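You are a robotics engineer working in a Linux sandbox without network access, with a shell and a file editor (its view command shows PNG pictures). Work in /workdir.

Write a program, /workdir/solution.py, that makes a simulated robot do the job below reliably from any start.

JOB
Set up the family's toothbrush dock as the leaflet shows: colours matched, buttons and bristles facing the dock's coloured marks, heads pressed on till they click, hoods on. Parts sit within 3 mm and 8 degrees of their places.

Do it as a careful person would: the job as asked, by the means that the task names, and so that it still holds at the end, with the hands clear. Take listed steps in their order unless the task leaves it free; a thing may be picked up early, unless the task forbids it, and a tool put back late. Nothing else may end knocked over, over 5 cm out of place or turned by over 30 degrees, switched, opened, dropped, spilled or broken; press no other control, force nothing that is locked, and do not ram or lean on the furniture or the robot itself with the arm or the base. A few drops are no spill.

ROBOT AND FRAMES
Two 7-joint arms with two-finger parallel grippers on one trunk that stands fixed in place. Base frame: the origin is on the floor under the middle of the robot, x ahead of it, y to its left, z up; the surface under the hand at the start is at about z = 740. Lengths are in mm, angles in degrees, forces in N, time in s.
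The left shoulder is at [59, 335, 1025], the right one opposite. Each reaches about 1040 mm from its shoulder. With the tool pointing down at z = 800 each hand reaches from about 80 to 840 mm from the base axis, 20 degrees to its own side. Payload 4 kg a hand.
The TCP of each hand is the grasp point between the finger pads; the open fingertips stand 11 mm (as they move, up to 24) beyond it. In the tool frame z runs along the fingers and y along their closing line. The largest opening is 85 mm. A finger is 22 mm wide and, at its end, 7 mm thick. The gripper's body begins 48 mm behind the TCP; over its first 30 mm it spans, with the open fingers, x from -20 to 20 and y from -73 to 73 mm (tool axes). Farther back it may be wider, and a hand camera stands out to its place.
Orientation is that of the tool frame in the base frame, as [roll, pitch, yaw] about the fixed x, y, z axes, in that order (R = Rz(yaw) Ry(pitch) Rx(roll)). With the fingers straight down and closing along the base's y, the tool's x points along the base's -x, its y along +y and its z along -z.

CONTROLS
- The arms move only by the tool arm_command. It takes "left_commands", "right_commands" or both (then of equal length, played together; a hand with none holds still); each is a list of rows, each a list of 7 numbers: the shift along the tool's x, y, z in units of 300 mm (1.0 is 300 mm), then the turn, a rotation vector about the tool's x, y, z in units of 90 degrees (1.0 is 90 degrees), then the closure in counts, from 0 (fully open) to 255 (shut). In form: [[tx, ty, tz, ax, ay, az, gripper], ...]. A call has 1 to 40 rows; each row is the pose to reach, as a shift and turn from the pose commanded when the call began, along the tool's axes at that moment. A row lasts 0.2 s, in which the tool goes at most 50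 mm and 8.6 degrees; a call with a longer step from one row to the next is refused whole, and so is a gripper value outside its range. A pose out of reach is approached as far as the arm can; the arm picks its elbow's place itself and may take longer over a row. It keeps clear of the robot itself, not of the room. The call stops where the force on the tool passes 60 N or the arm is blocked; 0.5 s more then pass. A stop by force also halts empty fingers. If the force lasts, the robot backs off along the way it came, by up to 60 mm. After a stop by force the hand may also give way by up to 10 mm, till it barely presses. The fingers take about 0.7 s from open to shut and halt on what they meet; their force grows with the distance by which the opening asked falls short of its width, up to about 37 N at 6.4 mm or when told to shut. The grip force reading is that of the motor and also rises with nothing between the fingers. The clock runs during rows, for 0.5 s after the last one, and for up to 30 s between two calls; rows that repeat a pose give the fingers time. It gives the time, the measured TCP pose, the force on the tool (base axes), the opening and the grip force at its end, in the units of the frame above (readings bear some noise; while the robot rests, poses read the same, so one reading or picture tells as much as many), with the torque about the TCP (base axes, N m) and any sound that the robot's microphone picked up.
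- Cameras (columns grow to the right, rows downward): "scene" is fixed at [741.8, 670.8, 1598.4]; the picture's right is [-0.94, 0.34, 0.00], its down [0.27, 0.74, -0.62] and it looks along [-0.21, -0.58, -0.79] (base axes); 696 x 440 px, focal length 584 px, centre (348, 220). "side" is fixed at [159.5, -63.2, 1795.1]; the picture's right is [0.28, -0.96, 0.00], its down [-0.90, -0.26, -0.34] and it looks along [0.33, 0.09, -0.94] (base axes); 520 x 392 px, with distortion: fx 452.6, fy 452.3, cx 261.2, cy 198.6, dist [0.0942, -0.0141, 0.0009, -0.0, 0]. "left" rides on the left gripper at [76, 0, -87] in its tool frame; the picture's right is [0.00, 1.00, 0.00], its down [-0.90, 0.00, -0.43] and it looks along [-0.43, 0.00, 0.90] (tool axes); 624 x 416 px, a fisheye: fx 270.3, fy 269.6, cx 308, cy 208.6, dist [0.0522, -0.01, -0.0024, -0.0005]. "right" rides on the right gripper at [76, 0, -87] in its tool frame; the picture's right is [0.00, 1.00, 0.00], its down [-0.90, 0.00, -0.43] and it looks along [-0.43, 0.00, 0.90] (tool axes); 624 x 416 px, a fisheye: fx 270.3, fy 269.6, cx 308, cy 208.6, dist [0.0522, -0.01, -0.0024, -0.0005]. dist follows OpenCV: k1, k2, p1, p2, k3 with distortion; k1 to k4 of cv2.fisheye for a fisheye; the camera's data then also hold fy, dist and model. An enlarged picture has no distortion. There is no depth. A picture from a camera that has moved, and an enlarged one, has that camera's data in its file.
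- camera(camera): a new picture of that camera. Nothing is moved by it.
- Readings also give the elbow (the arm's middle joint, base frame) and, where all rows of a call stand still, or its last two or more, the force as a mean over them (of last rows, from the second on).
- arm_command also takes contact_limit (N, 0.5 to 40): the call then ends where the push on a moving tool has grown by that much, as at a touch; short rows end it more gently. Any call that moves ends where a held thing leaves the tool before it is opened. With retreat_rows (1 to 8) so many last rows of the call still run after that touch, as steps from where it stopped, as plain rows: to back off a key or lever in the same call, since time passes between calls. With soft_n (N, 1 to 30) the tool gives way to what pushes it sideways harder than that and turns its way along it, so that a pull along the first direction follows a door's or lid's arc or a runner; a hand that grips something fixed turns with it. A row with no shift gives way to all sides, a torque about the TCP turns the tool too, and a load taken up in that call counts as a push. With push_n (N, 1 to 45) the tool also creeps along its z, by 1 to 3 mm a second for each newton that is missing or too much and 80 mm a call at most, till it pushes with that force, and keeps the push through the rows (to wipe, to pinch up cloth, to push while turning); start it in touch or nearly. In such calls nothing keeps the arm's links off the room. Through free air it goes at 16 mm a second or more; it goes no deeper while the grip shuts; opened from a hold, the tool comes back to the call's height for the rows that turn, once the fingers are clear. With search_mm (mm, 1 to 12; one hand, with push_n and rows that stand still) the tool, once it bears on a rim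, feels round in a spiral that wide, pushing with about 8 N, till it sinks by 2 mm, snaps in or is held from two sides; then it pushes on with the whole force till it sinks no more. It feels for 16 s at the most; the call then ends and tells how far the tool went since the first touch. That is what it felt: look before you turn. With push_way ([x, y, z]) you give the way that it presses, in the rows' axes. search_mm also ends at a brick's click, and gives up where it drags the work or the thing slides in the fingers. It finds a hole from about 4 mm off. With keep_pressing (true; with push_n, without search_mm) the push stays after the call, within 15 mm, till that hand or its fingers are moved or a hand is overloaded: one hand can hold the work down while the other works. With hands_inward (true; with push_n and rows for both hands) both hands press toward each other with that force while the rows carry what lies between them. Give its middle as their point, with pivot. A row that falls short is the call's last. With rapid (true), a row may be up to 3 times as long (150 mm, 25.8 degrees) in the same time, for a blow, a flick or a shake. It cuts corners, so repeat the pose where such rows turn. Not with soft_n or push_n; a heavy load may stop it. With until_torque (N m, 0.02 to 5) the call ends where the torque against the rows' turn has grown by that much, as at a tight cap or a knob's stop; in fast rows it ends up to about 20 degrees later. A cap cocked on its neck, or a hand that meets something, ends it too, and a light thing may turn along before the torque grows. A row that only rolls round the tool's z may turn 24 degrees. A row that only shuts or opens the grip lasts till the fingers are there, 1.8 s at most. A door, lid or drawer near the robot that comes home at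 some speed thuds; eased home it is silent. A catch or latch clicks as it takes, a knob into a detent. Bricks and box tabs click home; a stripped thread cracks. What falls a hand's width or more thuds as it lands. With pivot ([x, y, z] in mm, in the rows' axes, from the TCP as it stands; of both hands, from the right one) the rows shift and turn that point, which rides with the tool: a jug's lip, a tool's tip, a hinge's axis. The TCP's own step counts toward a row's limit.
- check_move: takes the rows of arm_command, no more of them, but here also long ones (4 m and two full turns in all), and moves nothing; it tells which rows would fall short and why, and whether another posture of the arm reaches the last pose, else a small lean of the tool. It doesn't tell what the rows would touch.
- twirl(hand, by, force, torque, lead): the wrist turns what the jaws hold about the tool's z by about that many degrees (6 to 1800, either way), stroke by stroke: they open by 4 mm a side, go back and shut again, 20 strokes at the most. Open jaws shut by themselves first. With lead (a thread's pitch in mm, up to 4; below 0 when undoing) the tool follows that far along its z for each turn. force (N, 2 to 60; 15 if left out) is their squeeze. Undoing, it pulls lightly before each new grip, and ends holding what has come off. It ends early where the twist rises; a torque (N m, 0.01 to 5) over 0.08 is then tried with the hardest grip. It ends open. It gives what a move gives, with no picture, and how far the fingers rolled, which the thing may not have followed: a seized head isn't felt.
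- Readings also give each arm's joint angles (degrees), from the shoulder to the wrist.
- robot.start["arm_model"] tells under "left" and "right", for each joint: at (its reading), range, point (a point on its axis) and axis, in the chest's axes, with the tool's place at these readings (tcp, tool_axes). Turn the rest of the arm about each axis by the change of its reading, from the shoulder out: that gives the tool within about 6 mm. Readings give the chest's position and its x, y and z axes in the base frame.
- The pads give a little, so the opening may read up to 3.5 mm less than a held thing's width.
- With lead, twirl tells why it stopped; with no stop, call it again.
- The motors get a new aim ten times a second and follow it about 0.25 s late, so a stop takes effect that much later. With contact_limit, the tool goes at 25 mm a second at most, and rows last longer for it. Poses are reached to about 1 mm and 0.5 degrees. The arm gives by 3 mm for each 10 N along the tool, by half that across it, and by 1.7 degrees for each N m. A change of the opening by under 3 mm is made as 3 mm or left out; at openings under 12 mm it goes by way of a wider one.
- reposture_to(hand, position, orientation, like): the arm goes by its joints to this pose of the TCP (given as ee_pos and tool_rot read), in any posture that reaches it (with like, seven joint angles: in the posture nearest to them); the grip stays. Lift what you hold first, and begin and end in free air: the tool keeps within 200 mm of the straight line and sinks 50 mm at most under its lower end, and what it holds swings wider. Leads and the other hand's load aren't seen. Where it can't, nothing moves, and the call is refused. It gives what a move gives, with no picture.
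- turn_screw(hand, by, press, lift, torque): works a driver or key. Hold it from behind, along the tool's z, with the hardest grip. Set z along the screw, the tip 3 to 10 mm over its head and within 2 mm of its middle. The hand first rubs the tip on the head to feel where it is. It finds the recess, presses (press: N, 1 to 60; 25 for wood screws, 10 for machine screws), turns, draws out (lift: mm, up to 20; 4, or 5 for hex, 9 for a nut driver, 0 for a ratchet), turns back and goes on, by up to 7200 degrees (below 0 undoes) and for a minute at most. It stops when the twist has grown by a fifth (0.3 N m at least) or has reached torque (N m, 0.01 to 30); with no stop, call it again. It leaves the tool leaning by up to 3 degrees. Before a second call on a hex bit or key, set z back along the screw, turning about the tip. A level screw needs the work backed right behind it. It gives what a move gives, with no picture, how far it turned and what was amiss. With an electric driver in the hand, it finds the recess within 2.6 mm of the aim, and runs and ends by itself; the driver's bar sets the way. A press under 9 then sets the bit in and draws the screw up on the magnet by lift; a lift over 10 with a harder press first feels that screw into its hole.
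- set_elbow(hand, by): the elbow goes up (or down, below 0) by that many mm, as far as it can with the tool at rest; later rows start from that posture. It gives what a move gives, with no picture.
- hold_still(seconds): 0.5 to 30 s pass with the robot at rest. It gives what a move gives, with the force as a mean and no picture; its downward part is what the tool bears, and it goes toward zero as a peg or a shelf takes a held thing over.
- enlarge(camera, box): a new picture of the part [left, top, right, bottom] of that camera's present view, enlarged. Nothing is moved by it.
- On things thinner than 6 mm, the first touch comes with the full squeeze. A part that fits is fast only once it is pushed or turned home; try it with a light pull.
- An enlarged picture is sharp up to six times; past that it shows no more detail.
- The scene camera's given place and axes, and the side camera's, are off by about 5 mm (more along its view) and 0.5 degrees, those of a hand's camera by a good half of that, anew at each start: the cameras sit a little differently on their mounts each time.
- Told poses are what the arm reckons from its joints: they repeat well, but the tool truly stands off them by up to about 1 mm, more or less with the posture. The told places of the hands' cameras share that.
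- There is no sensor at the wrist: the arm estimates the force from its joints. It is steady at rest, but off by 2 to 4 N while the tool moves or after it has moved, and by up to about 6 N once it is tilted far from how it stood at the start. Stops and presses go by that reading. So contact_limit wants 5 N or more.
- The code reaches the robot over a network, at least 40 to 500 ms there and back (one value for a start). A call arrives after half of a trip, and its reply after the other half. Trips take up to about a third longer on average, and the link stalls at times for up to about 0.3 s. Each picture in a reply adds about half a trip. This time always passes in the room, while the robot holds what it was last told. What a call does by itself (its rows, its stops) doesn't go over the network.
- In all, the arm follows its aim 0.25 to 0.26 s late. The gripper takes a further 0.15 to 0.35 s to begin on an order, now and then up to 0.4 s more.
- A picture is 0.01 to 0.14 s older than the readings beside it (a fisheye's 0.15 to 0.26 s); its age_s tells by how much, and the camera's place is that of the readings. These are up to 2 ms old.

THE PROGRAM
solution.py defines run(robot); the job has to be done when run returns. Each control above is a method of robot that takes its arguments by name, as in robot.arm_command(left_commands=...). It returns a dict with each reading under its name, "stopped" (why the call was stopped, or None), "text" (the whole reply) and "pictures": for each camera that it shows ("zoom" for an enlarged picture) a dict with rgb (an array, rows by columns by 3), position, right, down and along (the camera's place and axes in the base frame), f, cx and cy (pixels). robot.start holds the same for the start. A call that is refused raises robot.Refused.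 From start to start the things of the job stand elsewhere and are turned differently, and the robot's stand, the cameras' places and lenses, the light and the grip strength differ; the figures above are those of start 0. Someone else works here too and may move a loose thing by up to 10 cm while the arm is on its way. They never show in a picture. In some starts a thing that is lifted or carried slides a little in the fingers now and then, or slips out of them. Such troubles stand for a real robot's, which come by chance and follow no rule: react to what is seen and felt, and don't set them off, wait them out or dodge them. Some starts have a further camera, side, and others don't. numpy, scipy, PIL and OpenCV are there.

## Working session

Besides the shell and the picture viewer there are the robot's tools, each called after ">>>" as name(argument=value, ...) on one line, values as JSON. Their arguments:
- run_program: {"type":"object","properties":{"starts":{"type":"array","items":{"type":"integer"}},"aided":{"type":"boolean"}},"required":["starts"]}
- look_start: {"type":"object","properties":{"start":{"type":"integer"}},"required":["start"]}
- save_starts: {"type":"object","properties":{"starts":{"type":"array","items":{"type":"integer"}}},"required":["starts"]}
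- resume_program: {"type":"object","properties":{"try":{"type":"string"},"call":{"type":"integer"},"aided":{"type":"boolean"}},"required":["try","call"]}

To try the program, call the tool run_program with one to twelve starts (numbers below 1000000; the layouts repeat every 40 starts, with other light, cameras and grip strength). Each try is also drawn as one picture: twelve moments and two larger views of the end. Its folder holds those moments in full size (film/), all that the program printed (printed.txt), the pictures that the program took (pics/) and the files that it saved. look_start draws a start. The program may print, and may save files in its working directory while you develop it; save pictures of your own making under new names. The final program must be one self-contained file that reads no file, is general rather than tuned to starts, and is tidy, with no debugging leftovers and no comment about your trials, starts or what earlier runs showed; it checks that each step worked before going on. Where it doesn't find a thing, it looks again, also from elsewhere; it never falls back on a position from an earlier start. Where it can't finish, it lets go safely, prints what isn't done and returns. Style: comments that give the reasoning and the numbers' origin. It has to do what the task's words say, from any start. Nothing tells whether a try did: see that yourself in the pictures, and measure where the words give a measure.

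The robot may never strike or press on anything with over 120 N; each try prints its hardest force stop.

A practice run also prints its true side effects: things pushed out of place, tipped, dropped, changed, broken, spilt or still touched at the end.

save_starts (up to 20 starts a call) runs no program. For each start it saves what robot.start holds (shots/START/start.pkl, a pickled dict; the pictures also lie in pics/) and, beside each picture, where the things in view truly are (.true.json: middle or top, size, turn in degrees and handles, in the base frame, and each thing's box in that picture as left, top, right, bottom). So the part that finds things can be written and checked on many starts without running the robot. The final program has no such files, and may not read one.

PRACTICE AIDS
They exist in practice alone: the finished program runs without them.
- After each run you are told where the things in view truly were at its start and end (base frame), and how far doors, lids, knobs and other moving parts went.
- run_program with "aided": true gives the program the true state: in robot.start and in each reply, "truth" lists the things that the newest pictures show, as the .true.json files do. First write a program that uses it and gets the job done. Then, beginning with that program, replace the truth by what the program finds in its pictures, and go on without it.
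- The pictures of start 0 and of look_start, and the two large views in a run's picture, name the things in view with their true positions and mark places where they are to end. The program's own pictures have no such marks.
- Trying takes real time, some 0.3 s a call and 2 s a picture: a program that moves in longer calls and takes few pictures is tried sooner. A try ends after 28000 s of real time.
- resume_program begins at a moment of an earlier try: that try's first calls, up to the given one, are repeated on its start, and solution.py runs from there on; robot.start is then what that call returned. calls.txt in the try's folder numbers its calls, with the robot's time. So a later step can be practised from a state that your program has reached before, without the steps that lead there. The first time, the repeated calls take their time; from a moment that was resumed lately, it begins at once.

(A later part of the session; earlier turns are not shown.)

```bash
cd /workdir && for n in 345 373 404; do grep -B1 -A3 "#$n " runs/014_start0/log.txt | grep "#" | cut -c1-150; done; for n in 416 439 462; do grep -B1 -A3 "#$n " runs/014_start1/log.txt | grep "#"| cut -c1-150; done; echo; sed -n '/FILL hood -135/,/SETBACK/p' runs/014_start1/log.txt | sed -n '/PUT/,$p' | cut -c1-170
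```

```text
      #345 r press (565.5 69.8 978.0 az90 t21) e[ 1.2  1.9 15.3] w14.7 F[-4.  -0.1 28.6] J[  8  51 -54  62  25  67  40] HEARD snap
      #346 r grip (566.0 69.5 978.4 az90 t21) e w24.9 F[-3.2  0.5 -0.7] J[  8  51 -53  61  25  68  40]
      #347 r let_go (564.4 67.8 981.4 az90 t20) e[ -1.3  -1.9 -23.2] w24.9 F[-3.9 -0.8  0.6] J[  9  51 -53  60  25  70  40]
      #373 r press (565.1 129.7 978.7 az89 t31) e[-0.   2.1 14.8] w14.7 F[-4.5  0.4 28.4] J[  5  59 -70  63  38  61  32] HEARD snap
      #374 r grip (565.1 129.7 978.9 az89 t31) e w24.9 F[-4.4  2.4  2. ] J[  5  59 -70  63  38  61  32]
      #375 r let_go (564.1 127.7 981.6 az89 t30) e[ -1.   -2.  -22.2] w24.9 F[-2.5  0.1 -1.7] J[  6  59 -69  61  37  63  32]
      #404 r press (564.7 188.2 978.1 az90 t32) e[ 0.4  0.9 15. ] w15.2 F[-6.3  0.3 28. ] J[ 13  64 -74  54  46  65  28] HEARD snap
      #405 r grip (565.2 188.9 978.3 az90 t32) e w24.9 F[-5.5  1.6  1.1] J[ 13  64 -74  54  46  65  28]
      #406 r let_go (564.4 186.9 981.0 az89 t30) e[ -0.5  -1.5 -22.6] w24.9 F[-3.3 -0.3  1.1] J[ 14  63 -73  52  45  67  29]
      #415 r put (645.8 -220.9 984.7 az82 t21) e[0.2 0.3 7.8] w14.8 F[-0.6  0.8 10.3] J[  8  40  16  65 -32  78  94]
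      #416 r press (647.9 -218.2 977.2 az82 t21) e[ 1.8 -0.2 14.9] w15.1 F[-1.9 -0.7 29. ] J[  8  40  15  66 -32  76  95] HEARD snap
      #417 r grip (648.7 -218.3 976.8 az82 t21) e w24.8 F[-0.4  0.6 -1.4] J[  8  40  15  66 -32  76  94]
      #418 r let_go (645.9 -218.3 983.0 az82 t21) e[ -2.3  -0.1 -22.6] w24.8 F[-1.2  1.3 -0.7] J[  8  40  15  64 -31  78  93]
      #438 r put (637.3 -279.3 984.1 az82 t21) e[0.2 0.7 7.5] w14.8 F[-0.7  0.1 10.1] J[  4  39  20  66 -34  80 102]
      #439 r press (639.0 -277.1 973.1 az82 t21) e[ 1.3 -0.7 11. ] w15.1 F[-2.2  1.  25.3] J[  4  40  20  68 -34  78 103] HEARD snap
      #440 r grip (639.6 -276.9 972.8 az82 t21) e w25.2 F[ 0.2  0.9 -1.2] J[  4  40  20  68 -34  78 102]
      #441 r let_go (638.0 -276.7 986.7 az82 t20) e[ -1.2   0.3 -18.2] w25.2 F[-0.5  0.9 -0.3] J[  4  40  20  65 -33  81 100]
      #462 r press (630.7 -334.7 977.7 az83 t10) e[ 1.5 -0.7 14.8] w15.1 F[-1.6 -0.3 29.5] J[  4  38  20  66 -22  78  99] HEARD snap
      #463 r grip (630.6 -334.8 977.9 az83 t10) e w24.8 F[ 0.   0.9 -0.1] J[  4  38  19  66 -22  78  99]
      #464 r let_go (628.9 -333.8 984.2 az83 t10) e[ -1.8   0.9 -20.8] w24.8 F[-0.7  0.9  0.1] J[  4  38  19  65 -22  80  98]

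  PUT call 565
        truth bristle hood [ 610 -369  998] y81 t0
      #567 r carry_to_dock (608.7 -369.7 1016.2 az-8 t0) e[ 0.2  0.7 -0.1] w17.6 F[ 0.1  0.3 -0.4] J[ 11  36  30  65 -17  83   8]
        truth bristle hood [ 603 -409  998] y81 t0
      #569 r measure_stack (602.7 -409.8 1016.2 az-9 t-0) e[ 0.1  0.2 -0.1] w17.6 F[ 0.1  0.9 -0.5] J[  7  36  30  64 -17  84  12]
    fit134 measure_stack (616.9 -391.6 749.7 y81.5 l0.0)>(615.9 -391.6 749.9 y81.0 l0.3) s=0.84
   seat (621.2 -392.0 947.6 y81.0 l0.0)
    fit135 measure_load (602.8 -409.5 984.3 y81.4 l0.3)>(603.3 -409.4 984.6 y80.9 l0.6) s=0.53
    fit136 measure_load (602.8 -409.5 984.3 y81.4 l0.3)>(601.4 -409.7 979.3 y82.2 l11.7) s=0.89
        truth bristle hood [ 627 -393 1005] y80 t12
      #572 r put (629.3 -393.9 1023.0 az-10 t-12) e[-0.2  0.4  0.6] w17.6 F[-0.9 -0.3 -0.4] J[  0  51  28  34 -22 110   5]
        truth bristle hood [ 626 -393  996] y80 t12
      #573 r put (629.1 -394.2 1014.2 az-10 t-12) e[-0.4  0.1 -0.2] w17.6 F[-0.3  0.2 -0.6] J[  0  51  28  36 -22 108   6]
        truth bristle hood [ 627 -393  984] y80 t12
      #574 r put (629.4 -394.9 1001.6 az-10 t-12) e[-0.1 -0.6 20.2] w17.6 F[-0.7  0.6  1.3] J[  1  51  27  39 -21 106   6] STOP  9 (right hand): the force on the tool cha
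        truth bristle hood [ 627 -393 1001] y80 t12
      #575 r put (629.4 -394.5 1019.1 az-10 t-12) e[ 0.   0.4 -0.3] w17.6 F[-1.1  0.3  0. ] J[  0  51  27  35 -21 109   5]
        truth bristle hood [ 600 -368 1003] y80 t12
      #576 r carry_to_dock (603.2 -369.4 1020.6 az-10 t-12) e[0.4 0.4 0.3] w17.6 F[-0.5  0.4 -0.9] J[  4  45  27  47 -20 103   6]
        truth bristle hood [ 594 -408 1003] y80 t12
      #578 r measure_stack (596.7 -409.6 1020.6 az-10 t-12) e[ 0.6 -0.4  0.3] w17.6 F[-0.3 -0.5 -0.8] J[  1  45  27  47 -18 103   9]
    fit137 measure_stack (616.9 -392.0 749.7 y81.5 l0.0)>(615.7 -391.0 749.4 y80.6 l0.4) s=0.88
   seat (620.9 -392.2 947.1 y80.6 l0.0)
    fit138 measure_load (588.4 -407.4 984.6 y81.3 l0.1)>(588.9 -407.4 985.0 y81.4 l0.1) s=0.82
    fit139 measure_load (588.4 -407.4 984.6 y81.3 l0.1)>(590.9 -407.4 989.2 y80.1 l12.5) s=0.84
      #581 r put (629.4 -394.1 1022.3 az-11 t-12) e[0.6 0.3 0.7] w17.6 F[-0.8  1.4  0.5] J[ -1  51  26  34 -21 109   4]
      #582 r put (628.8 -394.4 1013.3 az-11 t-12) e[-0.   0.  -0.3] w17.6 F[-0.1  0.5 -0.1] J[  0  51  26  37 -21 107   5]
      #583 r put (628.4 -394.3 1000.8 az-11 t-12) e[-0.4  0.1 20.2] w17.6 F[0.5 0.7 0.8] J[  0  51  26  39 -20 105   5] STOP  9 (right hand): the force on the tool change
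      #584 r put (628.7 -394.1 1018.6 az-11 t-12) e[ 0.3  0.2 -0. ] w17.6 F[ 0.   0.4 -0.9] J[ -1  51  25  36 -20 108   4]
      #585 r carry_to_dock (602.6 -369.7 1019.9 az-10 t-12) e[ 0.1 -0.  -0. ] w17.6 F[-0.5  0.8 -0.1] J[  4  45  26  47 -18 103   5]
      #587 r measure_stack (595.5 -409.1 1019.9 az-10 t-12) e[-0.2 -0.1 -0. ] w17.6 F[ 0.  -0.1 -0.4] J[  0  44  25  48 -17 102   9]
    fit140 measure_stack (617.3 -392.0 749.7 y81.5 l0.0)>(616.9 -391.4 750.8 y80.8 l0.3) s=0.86
   seat (621.9 -392.5 948.5 y80.8 l0.0)
    fit141 measure_load (587.5 -407.2 984.2 y81.5 l0.2)>(587.0 -407.2 984.0 y81.8 l0.1) s=0.84
    fit142 measure_load (587.5 -407.2 984.2 y81.5 l0.2)>(589.3 -407.3 988.8 y80.5 l14.0) s=0.87
      #590 r put (631.6 -394.7 1023.7 az-11 t-12) e[0.6 0.2 0.5] w17.6 F[-0.5  1.  -1. ] J[ -1  51  24  34 -20 109   4]
        truth bristle hood [ 629 -393  998] y79 t12
      #591 r put (631.5 -395.0 1015.2 az-11 t-12) e[ 0.5 -0.1 -0. ] w17.6 F[ 0.4 -0.1 -0.7] J[ -1  51  24  36 -19 108   4]
      #592 r put (631.0 -394.9 1001.6 az-11 t-12) e[-0.  -0.  19.4] w17.6 F[0.  0.5 1. ] J[  0  51  24  39 -19 105   5] STOP  9 (right hand): the force on the tool change
      #593 r put (630.9 -395.0 1019.7 az-11 t-12) e[-0.1 -0.1 -0.5] w17.6 F[-0.6  0.1 -1.6] J[ -1  51  24  35 -19 108   4]
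      #594 r carry_to_dock (603.2 -369.4 1020.2 az-10 t-12) e[0.3 0.2 0. ] w17.6 F[-0.2  0.6  0.1] J[  3  45  24  47 -17 102   4]
      #596 r measure_stack (596.2 -408.8 1020.1 az-10 t-12) e[ 0.3  0.1 -0.1] w17.6 F[-0.6 -0.1 -0.3] J[  0  44  24  48 -16 102   8]
    fit143 measure_stack (616.5 -391.6 749.7 y81.5 l0.0)>(615.8 -390.9 749.6 y80.7 l0.4) s=0.87
   seat (620.9 -392.1 947.3 y80.7 l0.0)
    fit144 measure_load (587.9 -406.7 984.7 y81.4 l0.1)>(588.4 -406.7 985.1 y81.4 l0.1) s=0.90
    fit145 measure_load (587.9 -406.7 984.7 y81.4 l0.1)>(589.4 -406.7 987.6 y81.4 l8.6) s=0.89
      #599 r put (627.3 -394.1 1022.2 az-11 t-12) e[-0.4  0.   0.5] w17.6 F[-0.6  0.5 -1.3] J[ -1  50  23  36 -18 108   4]
      #600 r put (627.5 -394.3 1013.8 az-11 t-12) e[-0.2 -0.2  0.1] w17.6 F[-1.   0.5  0.3] J[ -1  50  23  38 -18 106   4]
        truth bristle hood [ 626 -393  975] y79 t11; head [ 621 -392  935] y79 t3
      #601 r put (628.6 -394.5 993.0 az-11 t-11) e[ 0.9 -0.4 12.3] w17.6 F[ 0.   1.4 -0.8] J[  0  49  23  42 -18 102   5] STOP  12 (right hand): the force on the tool cha
        truth teal handle [ 613 -391  858] y82 t3; teal ring [ 616 -392  918] y0 t3; head [ 620 -392  960] y79 t3
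      #602 r put (628.4 -394.1 1019.8 az-11 t-12) e[-0.2  0.4  1.1] w17.6 F[-0.5  0.3  0.5] J[ -1  50  22  36 -18 107   4]
        truth teal handle [ 682 -395  812] y85 t65; teal ring [ 737 -397  836] y7 t65; head [ 775 -399  852] y84 t64
      #603 r carry_to_dock (602.4 -369.6 1020.1 az-10 t-12) e[ 0.  -0.1  0.3] w17.6 F[-0.5  1.  -0.2] J[  2  45  22  47 -17 102   3]
      #605 r measure_stack (595.0 -408.5 1020.0 az-10 t-12) e[-0.4  0.4  0.2] w17.6 F[-0.2 -0.2 -1.1] J[ -1  44  22  48 -15 102   7]
    fit146 measure_stack (616.5 -394.4 749.7 y81.5 l0.0)>(616.7 -394.1 750.3 y81.3 l0.3) s=0.06
!! SETBACK the dock isn't where it was call 606
FILL hood -135.0 call 622 real 1092
  TAKE hood (592.9 -495.4 740.2 y76.6 l1.7) right face [ 0.   0.  20.5] tilt 20 spare 16 cost 0.0 goal (620.6 -392.6 947.0 y81.6 l0.0)
      #625 r take (592.7 -500.4 819.9 az77 t20) e[1.1 0.4 0.8] w36.0 F[-0.5  0.4 -1.5] J[-31  50  -5  76 -18  60 114]
    fit150 measure (593.6 -495.4 740.2 y76.6 l1.7)>(593.6 -495.3 740.8 y77.5 l1.6) s=0.95
    fit151 measure (593.6 -495.4 740.2 y166.6 l1.7)>(593.3 -493.6 740.2 y165.6 l1.7) s=0.46
      #627 r take (592.5 -501.9 799.9 az77 t20) e[ 0.3 -0.7  0.1] w36.0 F[-0.7  0.9 -0.3] J[-31  52  -5  75 -18  59 115]
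      #628 r take (592.0 -501.4 775.1 az77 t20) e[-0.2 -0.2  0.5] w36.0 F[-0.7  2.1 -0.4] J[-31  54  -4  77 -19  56 117]
    fit152 measure (593.6 -494.9 740.8 y77.5 l0.0)>(593.6 -495.0 741.3 y77.5 l0.0) s=0.96
      #630 r grip (591.8 -501.6 774.1 az77 t20) e w20.3 F[-0.5  1.8 -0.8] J[-31  54  -4  77 -19  56 117]
        truth bristle hood [ 594 -495  785] y77 t0
      #631 r take (591.6 -501.9 804.8 az77 t20) e[-0.3 -0.5  0.3] w20.3 F[ 0.1  1.2 -1. ] J[-31  52  -4  76 -19  59 116]
  PUT call 631
        truth bristle hood [ 599 -404 1017] y81 t0
      #633 r carry_to_dock (597.5 -411.0 1037.3 az81 t20) e[-0.1  0.1 -0.4] w20.3 F[-1.3  0.3 -0.9] J[-22  35  -5  62 -17  86 101]
        truth bristle hood [ 639 -409 1017] y82 t0
      #635 r measure_stack (636.8 -416.6 1037.6 az82 t20) e[-0.4  0.4 -0.1] w20.3 F[-1.3  1.2 -0.8] J[-21  42  -5  50 -16  91  99]
    fit153 measure_stack (614.3 -388.9 749.2 y81.6 l0.0)>(613.4 -387.6 750.0 y81.5 l0.4) s=0.21
!! SETBACK the dock isn't where it was call 636
FILL hood -135.0 call 652 real 1149
  TAKE hood (623.0 -498.0 740.0 y75.0 l0.0) right face [ 0.   0.  20.5] tilt 20 spare 16 cost 0.0 goal (620.5 -392.4 947.0 y81.6 l0.0)
      #655 r take (621.7 -503.7 818.1 az75 t20) e[ 0.3  0.2 -0.7] w36.7 F[-0.6  0.5 -0.8] J[-32  54  -9  69 -14  63 108]
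    fit157 measure (623.7 -498.7 740.0 y75.0 l0.0)>(623.6 -498.4 740.9 y74.9 l0.0) s=1.00
    fit158 measure (623.7 -498.7 740.0 y165.0 l0.0)>(625.4 -497.6 740.0 y165.1 l0.0) s=0.41
      #657 r take (622.3 -504.3 800.8 az75 t20) e[ 0.3 -0.   0.9] w36.7 F[-0.5  0.6 -0.7] J[-32  55  -9  70 -14  60 109]
      #658 r take (622.2 -504.3 774.5 az75 t20) e[ 0.2 -0.  -0.2] w36.7 F[-0.9  2.1 -0.4] J[-32  57  -9  70 -14  58 110]
    fit159 measure (623.2 -498.4 740.9 y74.9 l0.0)>(623.6 -498.3 741.2 y75.1 l0.0) s=0.89
      #660 r grip (622.4 -504.5 775.0 az75 t20) e w20.3 F[-1.   2.1 -0.4] J[-32  57  -9  70 -14  58 110]
      #661 r take (621.9 -504.7 804.9 az75 t20) e[-0.3 -0.3  0.1] w20.3 F[-0.7  1.6 -1.1] J[-32  55  -9  70 -14  61 108]
  PUT call 661
      #663 r carry_to_dock (596.9 -409.9 1037.6 az82 t20) e[-0.7  0.6  0.3] w20.3 F[ 0.1  1.5 -0.4] J[-25  36 -11  62 -14  85  99]
      #665 r measure_stack (637.3 -416.6 1036.8 az82 t20) e[ 0.1 -0.3 -0.6] w20.3 F[-1.   0.   0.1] J[-23  42 -10  50 -13  90  97]
    fit160 measure_stack (613.4 -388.7 749.2 y81.6 l0.0)>(613.4 -387.6 751.8 y81.5 l0.2) s=0.26
!! SETBACK the dock isn't where it was call 666
FILL hood -135.0 call 682 real 1208
  TAKE hood (623.0 -498.0 740.0 y75.0 l0.0) right face [ 0.   0.  20.5] tilt 20 spare 16 cost 0.0 goal (620.6 -392.2 947.0 y81.6 l0.0)
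      #685 r take (622.0 -504.3 818.5 az75 t20) e[ 0.6 -0.4 -0.3] w36.4 F[-1.3  0.3 -0.7] J[-34  54 -13  69 -10  62 106]
    fit164 measure (623.0 -498.0 740.0 y75.0 l0.0)>(623.4 -498.2 740.5 y75.2 l0.0) s=0.98
    fit165 measure (623.0 -498.0 740.0 y165.0 l0.0)>(622.3 -496.5 740.0 y165.1 l0.0) s=0.42
      #687 r take (621.7 -503.4 799.5 az75 t20) e[-0.1  0.7 -0.1] w36.4 F[ 0.5  0.6 -0.2] J[-34  56 -13  70 -10  60 106]
      #688 r take (622.0 -503.6 774.6 az75 t20) e[0.2 0.5 0.2] w36.4 F[ 0.3  1.2 -1.1] J[-34  58 -13  70 -10  57 107]
    fit166 measure (623.4 -498.2 740.5 y75.2 l0.0)>(623.5 -498.1 740.8 y75.1 l0.0) s=0.95
      #690 r grip (622.2 -503.7 774.8 az75 t20) e w20.3 F[ 0.4  1.1 -1.2] J[-34  58 -13  70 -10  57 107]
      #691 r take (621.9 -503.6 805.5 az75 t20) e[-0.2  0.2  1. ] w20.3 F[-1.1  0.6 -1.4] J[-34  55 -13  70 -10  60 106]
  PUT call 691
        truth bristle hood [ 597 -419  998] y82 t0
      #693 r carry_to_dock (595.6 -425.1 1018.4 az82 t20) e[-0.1 -0.6  0.7] w20.3 F[-0.4  0.3 -0.4] J[-29  37 -15  64 -11  83 100]
        truth bristle hood [ 637 -425  996] y82 t0
      #695 r measure_stack (635.7 -431.1 1017.2 az82 t20) e[ 0.5 -0.8 -0.6] w20.3 F[-1.5  1.5 -1.2] J[-26  44 -14  52 -10  88  98]
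    fit167 measure_stack (613.6 -395.4 749.2 y81.6 l0.0)>(613.6 -391.5 749.4 y81.6 l1.0) s=0.17
!! SETBACK the dock isn't where it was call 696
```

```bash
cd /workdir && wc -l dev/src/*.py dev/*.py && cat dev/src/00_head.py dev/src/10_shapes.py
```

```text
    94 dev/src/00_head.py
   113 dev/src/10_shapes.py
   307 dev/src/20_vision.py
   149 dev/src/30_survey.py
   177 dev/src/40_arm.py
   328 dev/src/50_plan.py
   629 dev/src/60_job.py
    49 dev/base0.py
    29 dev/dbg.py
   108 dev/debug.py
    22 dev/fl.py
    40 dev/kin0.py
  1797 dev/lib.py
    29 dev/pl.py
    19 dev/rect.py
    37 dev/shapefit.py
    25 dev/trial0.py
    10 dev/world.py
  3962 total
"""Sets up the toothbrush dock in the leaflet's order: beaker, handles, collar rings, heads, hoods.

All lengths are mm and all angles degrees. Poses are 4 x 4 matrices in the base frame.
"""
import collections
import contextlib
import copy
import functools
import itertools

import cv2
import numpy as np
from scipy import ndimage
from scipy.spatial import ConvexHull
from scipy.spatial.transform import Rotation

# ---------------------------------------------------------------------------------------------
# Poses
# ---------------------------------------------------------------------------------------------

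UP = np.array([0.0, 0.0, 1.0])


def pose(position=(0, 0, 0), axes=np.eye(3)):
    T = np.eye(4)
    T[:3, :3], T[:3, 3] = axes, position
    return T


def spin(vector):
    return Rotation.from_rotvec(vector, degrees=True).as_matrix()


def spin_vector(axes):
    return Rotation.from_matrix(axes).as_rotvec(degrees=True)


def upright(position, yaw=0.0):
    return pose(position, spin([0, 0, yaw]))


def shifted(T, by):
    return pose(T[:3, 3] + by, T[:3, :3])


def turned(T, angles, pivot=None, axis=UP):
    """T turned by each of the angles about an axis through `pivot`, or through its origin."""
    pivot = T[:3, 3] if pivot is None else pivot
    return [pose(pivot, spin(angle * axis)) @ shifted(T, -pivot) for angle in angles]


def inverse(T):
    return pose(-T[:3, :3].T @ T[:3, 3], T[:3, :3].T)


def apply(T, points):
    return np.asarray(points, float) @ T[:3, :3].T + T[:3, 3]


def bearing_of(vector):
    return np.degrees(np.arctan2(vector[1], vector[0]))


def yaw_of(T):
    return bearing_of(T[:, 0])


def lean_of(T):
    return np.degrees(np.arccos(np.clip(T[2, 2], -1, 1)))


def wrap(angle, period=360.0):
    return (angle + period / 2) % period - period / 2


def unit(vector):
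    return vector / np.maximum(np.linalg.norm(vector, axis=-1, keepdims=True), 1e-9)


def gap(A, B):
    """Distance and angle between two poses."""
    return np.linalg.norm(A[:3, 3] - B[:3, 3]), np.linalg.norm(spin_vector(A[:3, :3].T @ B[:3, :3]))


def between(A, B, share):
    turn = spin(share * spin_vector(A[:3, :3].T @ B[:3, :3]))
    return pose(A[:3, 3] + share * (B[:3, 3] - A[:3, 3]), A[:3, :3] @ turn)


def tool_axes(azimuth, tilt):
    """Fingers closing level, the camera's side facing `azimuth`; `tilt` swings the tips that way."""
    return spin([0, 0, azimuth]) @ spin([0, -tilt, 0]) @ np.diag([1.0, -1.0, -1.0])


# ---------------------------------------------------------------------------------------------
# Shapes. A shape is a list of convex pieces. Its origin is the middle of its foot, z is up and
# its front (marks, button, bristles) faces -y. Sizes are measured from enlarged pictures.
# ---------------------------------------------------------------------------------------------


class Piece:
    """A convex solid or, with `facing`, a flat mark that shows from that side only."""

    def __init__(self, corners, paint, facing=None):
        self.corners, self.paint, self.facing = np.asarray(corners, float), paint, facing
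        if facing is None:
            self.planes = np.unique(ConvexHull(self.corners).equations.round(5), axis=0)

    def entry(self, eye, points, grow):
        """Share of the way from `eye` to each point at which that ray enters; inf if it misses."""
        room = grow - self.planes[:, 3] - self.planes[:, :3] @ eye
        rate = (points - eye) @ self.planes[:, :3].T
        share = room / np.where(np.abs(rate) < 1e-9, 1e-9, rate)
        enter = np.where(rate < 0, share, -np.inf).max(axis=1)
        leave = np.where(rate < 0, np.inf, share).min(axis=1)
        return np.where((enter < leave) & (leave > 0), enter, np.inf)


def circle(radius, centre=(0, 0, 0), corners=32):
    a = np.linspace(0, 2 * np.pi, corners, endpoint=False)
    return np.stack([radius * np.cos(a), radius * np.sin(a), 0 * a], axis=1) + centre


def lathe(paint, *profile):
    """A turned piece from (radius, height) pairs."""
    return Piece(np.vstack([circle(r, (0, 0, z)) for r, z in profile]), paint)


def block(paint, low, high, rounding=0.0):
    low, high = np.add(low, rounding), np.subtract(high, rounding)
    ways = np.array([w for w in itertools.product((0, 1), repeat=3) if any(w)], float)
    corners = [np.where(np.array(side) > 0, high, low) + rounding * unit(ways) * side
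               for side in itertools.product((-1, 1), repeat=3)]
    return Piece(np.unique(np.vstack(corners), axis=0), paint)


def disc(paint, radius, centre, facing=UP):
    rim = circle(radius) if facing[2] else circle(radius)[:, [0, 2, 1]]
    return Piece(rim + centre, paint, np.array(facing, float))


def moved(shape, T):
    return [Piece(apply(T, p.corners), p.paint, None if p.facing is None else T[:3, :3] @ p.facing)
            for p in shape]


def solids(shape):
    return [p for p in shape if p.facing is None]


TABLE_Z = 740.0
COLOURS = ("teal", "pink", "yellow", "red")
SOCKETS_X = (-135.0, -75.0, -15.0, 45.0)
WELL_X = 118.0
PEGS_X = (-75.0, -25.0, 25.0, 75.0)
FRONT = (0, -1, 0)

DOCK = ([block("white", (-165, -40, 0), (165, 40, 34), 3), disc(None, 26.2, (WELL_X, 0, 32))]
        + [disc(None, 14.2, (x, 0, 32)) for x in SOCKETS_X]
        + [disc(None, 5.5, (x, -28, 34)) for x in SOCKETS_X])
RACK = [block("wood", (-100, -23, 0), (100, 23, 16), 1.5)]
# The leaflet is a board that leans back over its base plate; its origin is under the front edge.
LEAFLET = [Piece([(x, y, z) for x in (-216, 216)
                  for y, z in ((0, 0), (205, 0), (150, 268), (165, 262))], "white")]
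BEAKER = [lathe("beaker", (22.5, 0), (24, 2), (28.15, 79.3), (27.65, 80)), disc(None, 25, (0, 0, 80))]
HEAD = [lathe("white", (7, 0), (7, 14), (3.5, 35.7)), lathe("white", (3.5, 35.7), (3.1, 52)),
        block("white", (-6, -2.2, 50), (6, 2.9, 74), 2.1),
        block("white", (-4.6, -12.3, 52), (4.6, -1, 71.7), 0.8)]
HOOD = [block("purple", (-8.75, -10.25, 0), (8.75, 10.25, 28), 2)]
PANEL = [Piece([(x, -13.8, z) for x in (-4.5, 4.5) for z in (70, 110)], "white", np.array(FRONT)),
         disc("dark", 3.6, (0, -14, 100.6), FRONT)]


def handle_shape(colour):
    return [lathe(colour, (12, 0), (13.55, 2), (13.55, 100), (12.8, 124.5)),
            lathe("white", (12.8, 124.5), (11.8, 134.8), (8.8, 139.8)),
            lathe("white", (4.8, 139.8), (4.8, 147.8), (3.8, 148.8)),
            lathe("steel", (2, 148.8), (2, 166.7), (1, 168.8))]


def ring_shape(colour):
    return [lathe(colour, (8.4, 0), (8.65, 0.3), (8.65, 7.5), (8.15, 8)), disc(None, 5.2, (0, 0, 7.3))]


def fingertip_z(opening):
    """How far the tips stand beyond the TCP: each finger swings on a link of 57 mm."""
    return 11 + np.sqrt(57.15 ** 2 - (opening / 2 - 5.3) ** 2) - 43.4


def finger_shape(opening):
    """Both fingers with their linkages, in the tool frame."""
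    tip, inner = fingertip_z(opening), opening / 2
    pad = [(11, inner, tip), (11, inner + 7, tip), (11, inner, tip - 38), (11, inner + 7, tip - 38)]
    back = [(7.5, inner + 7, tip - 2), (7.5, inner + 13, tip - 14), (7.5, inner + 7, tip - 38),
            (7.5, inner + 14, tip - 38)]
    link = [(13.5, inner, tip - 38), (13.5, inner + 17, tip - 36), (20, 6, -58), (20, 52 + inner / 2, -52),
            (20, 6, -80), (20, 52 + inner / 2, -80)]
    return [Piece([(sx * x, side * y, z) for x, y, z in corners for sx in (-1, 1)], "black")
            for corners in (pad, back, link) for side in (-1, 1)]


# Palm, cable box, camera, camera bracket and wrist, in the tool frame.
HAND_BODY = [block("black", (-20, -30, -80), (20, 30, -48)), lathe("black", (39, -72), (46, -150)),
             block("black", (-54, -27, -112), (-28, 27, -62)), block("black", (40, -24, -128), (102, 24, -74)),
             block("white", (30, -50, -178), (82, 50, -112)), lathe("white", (48, -150), (50, -350))]
```

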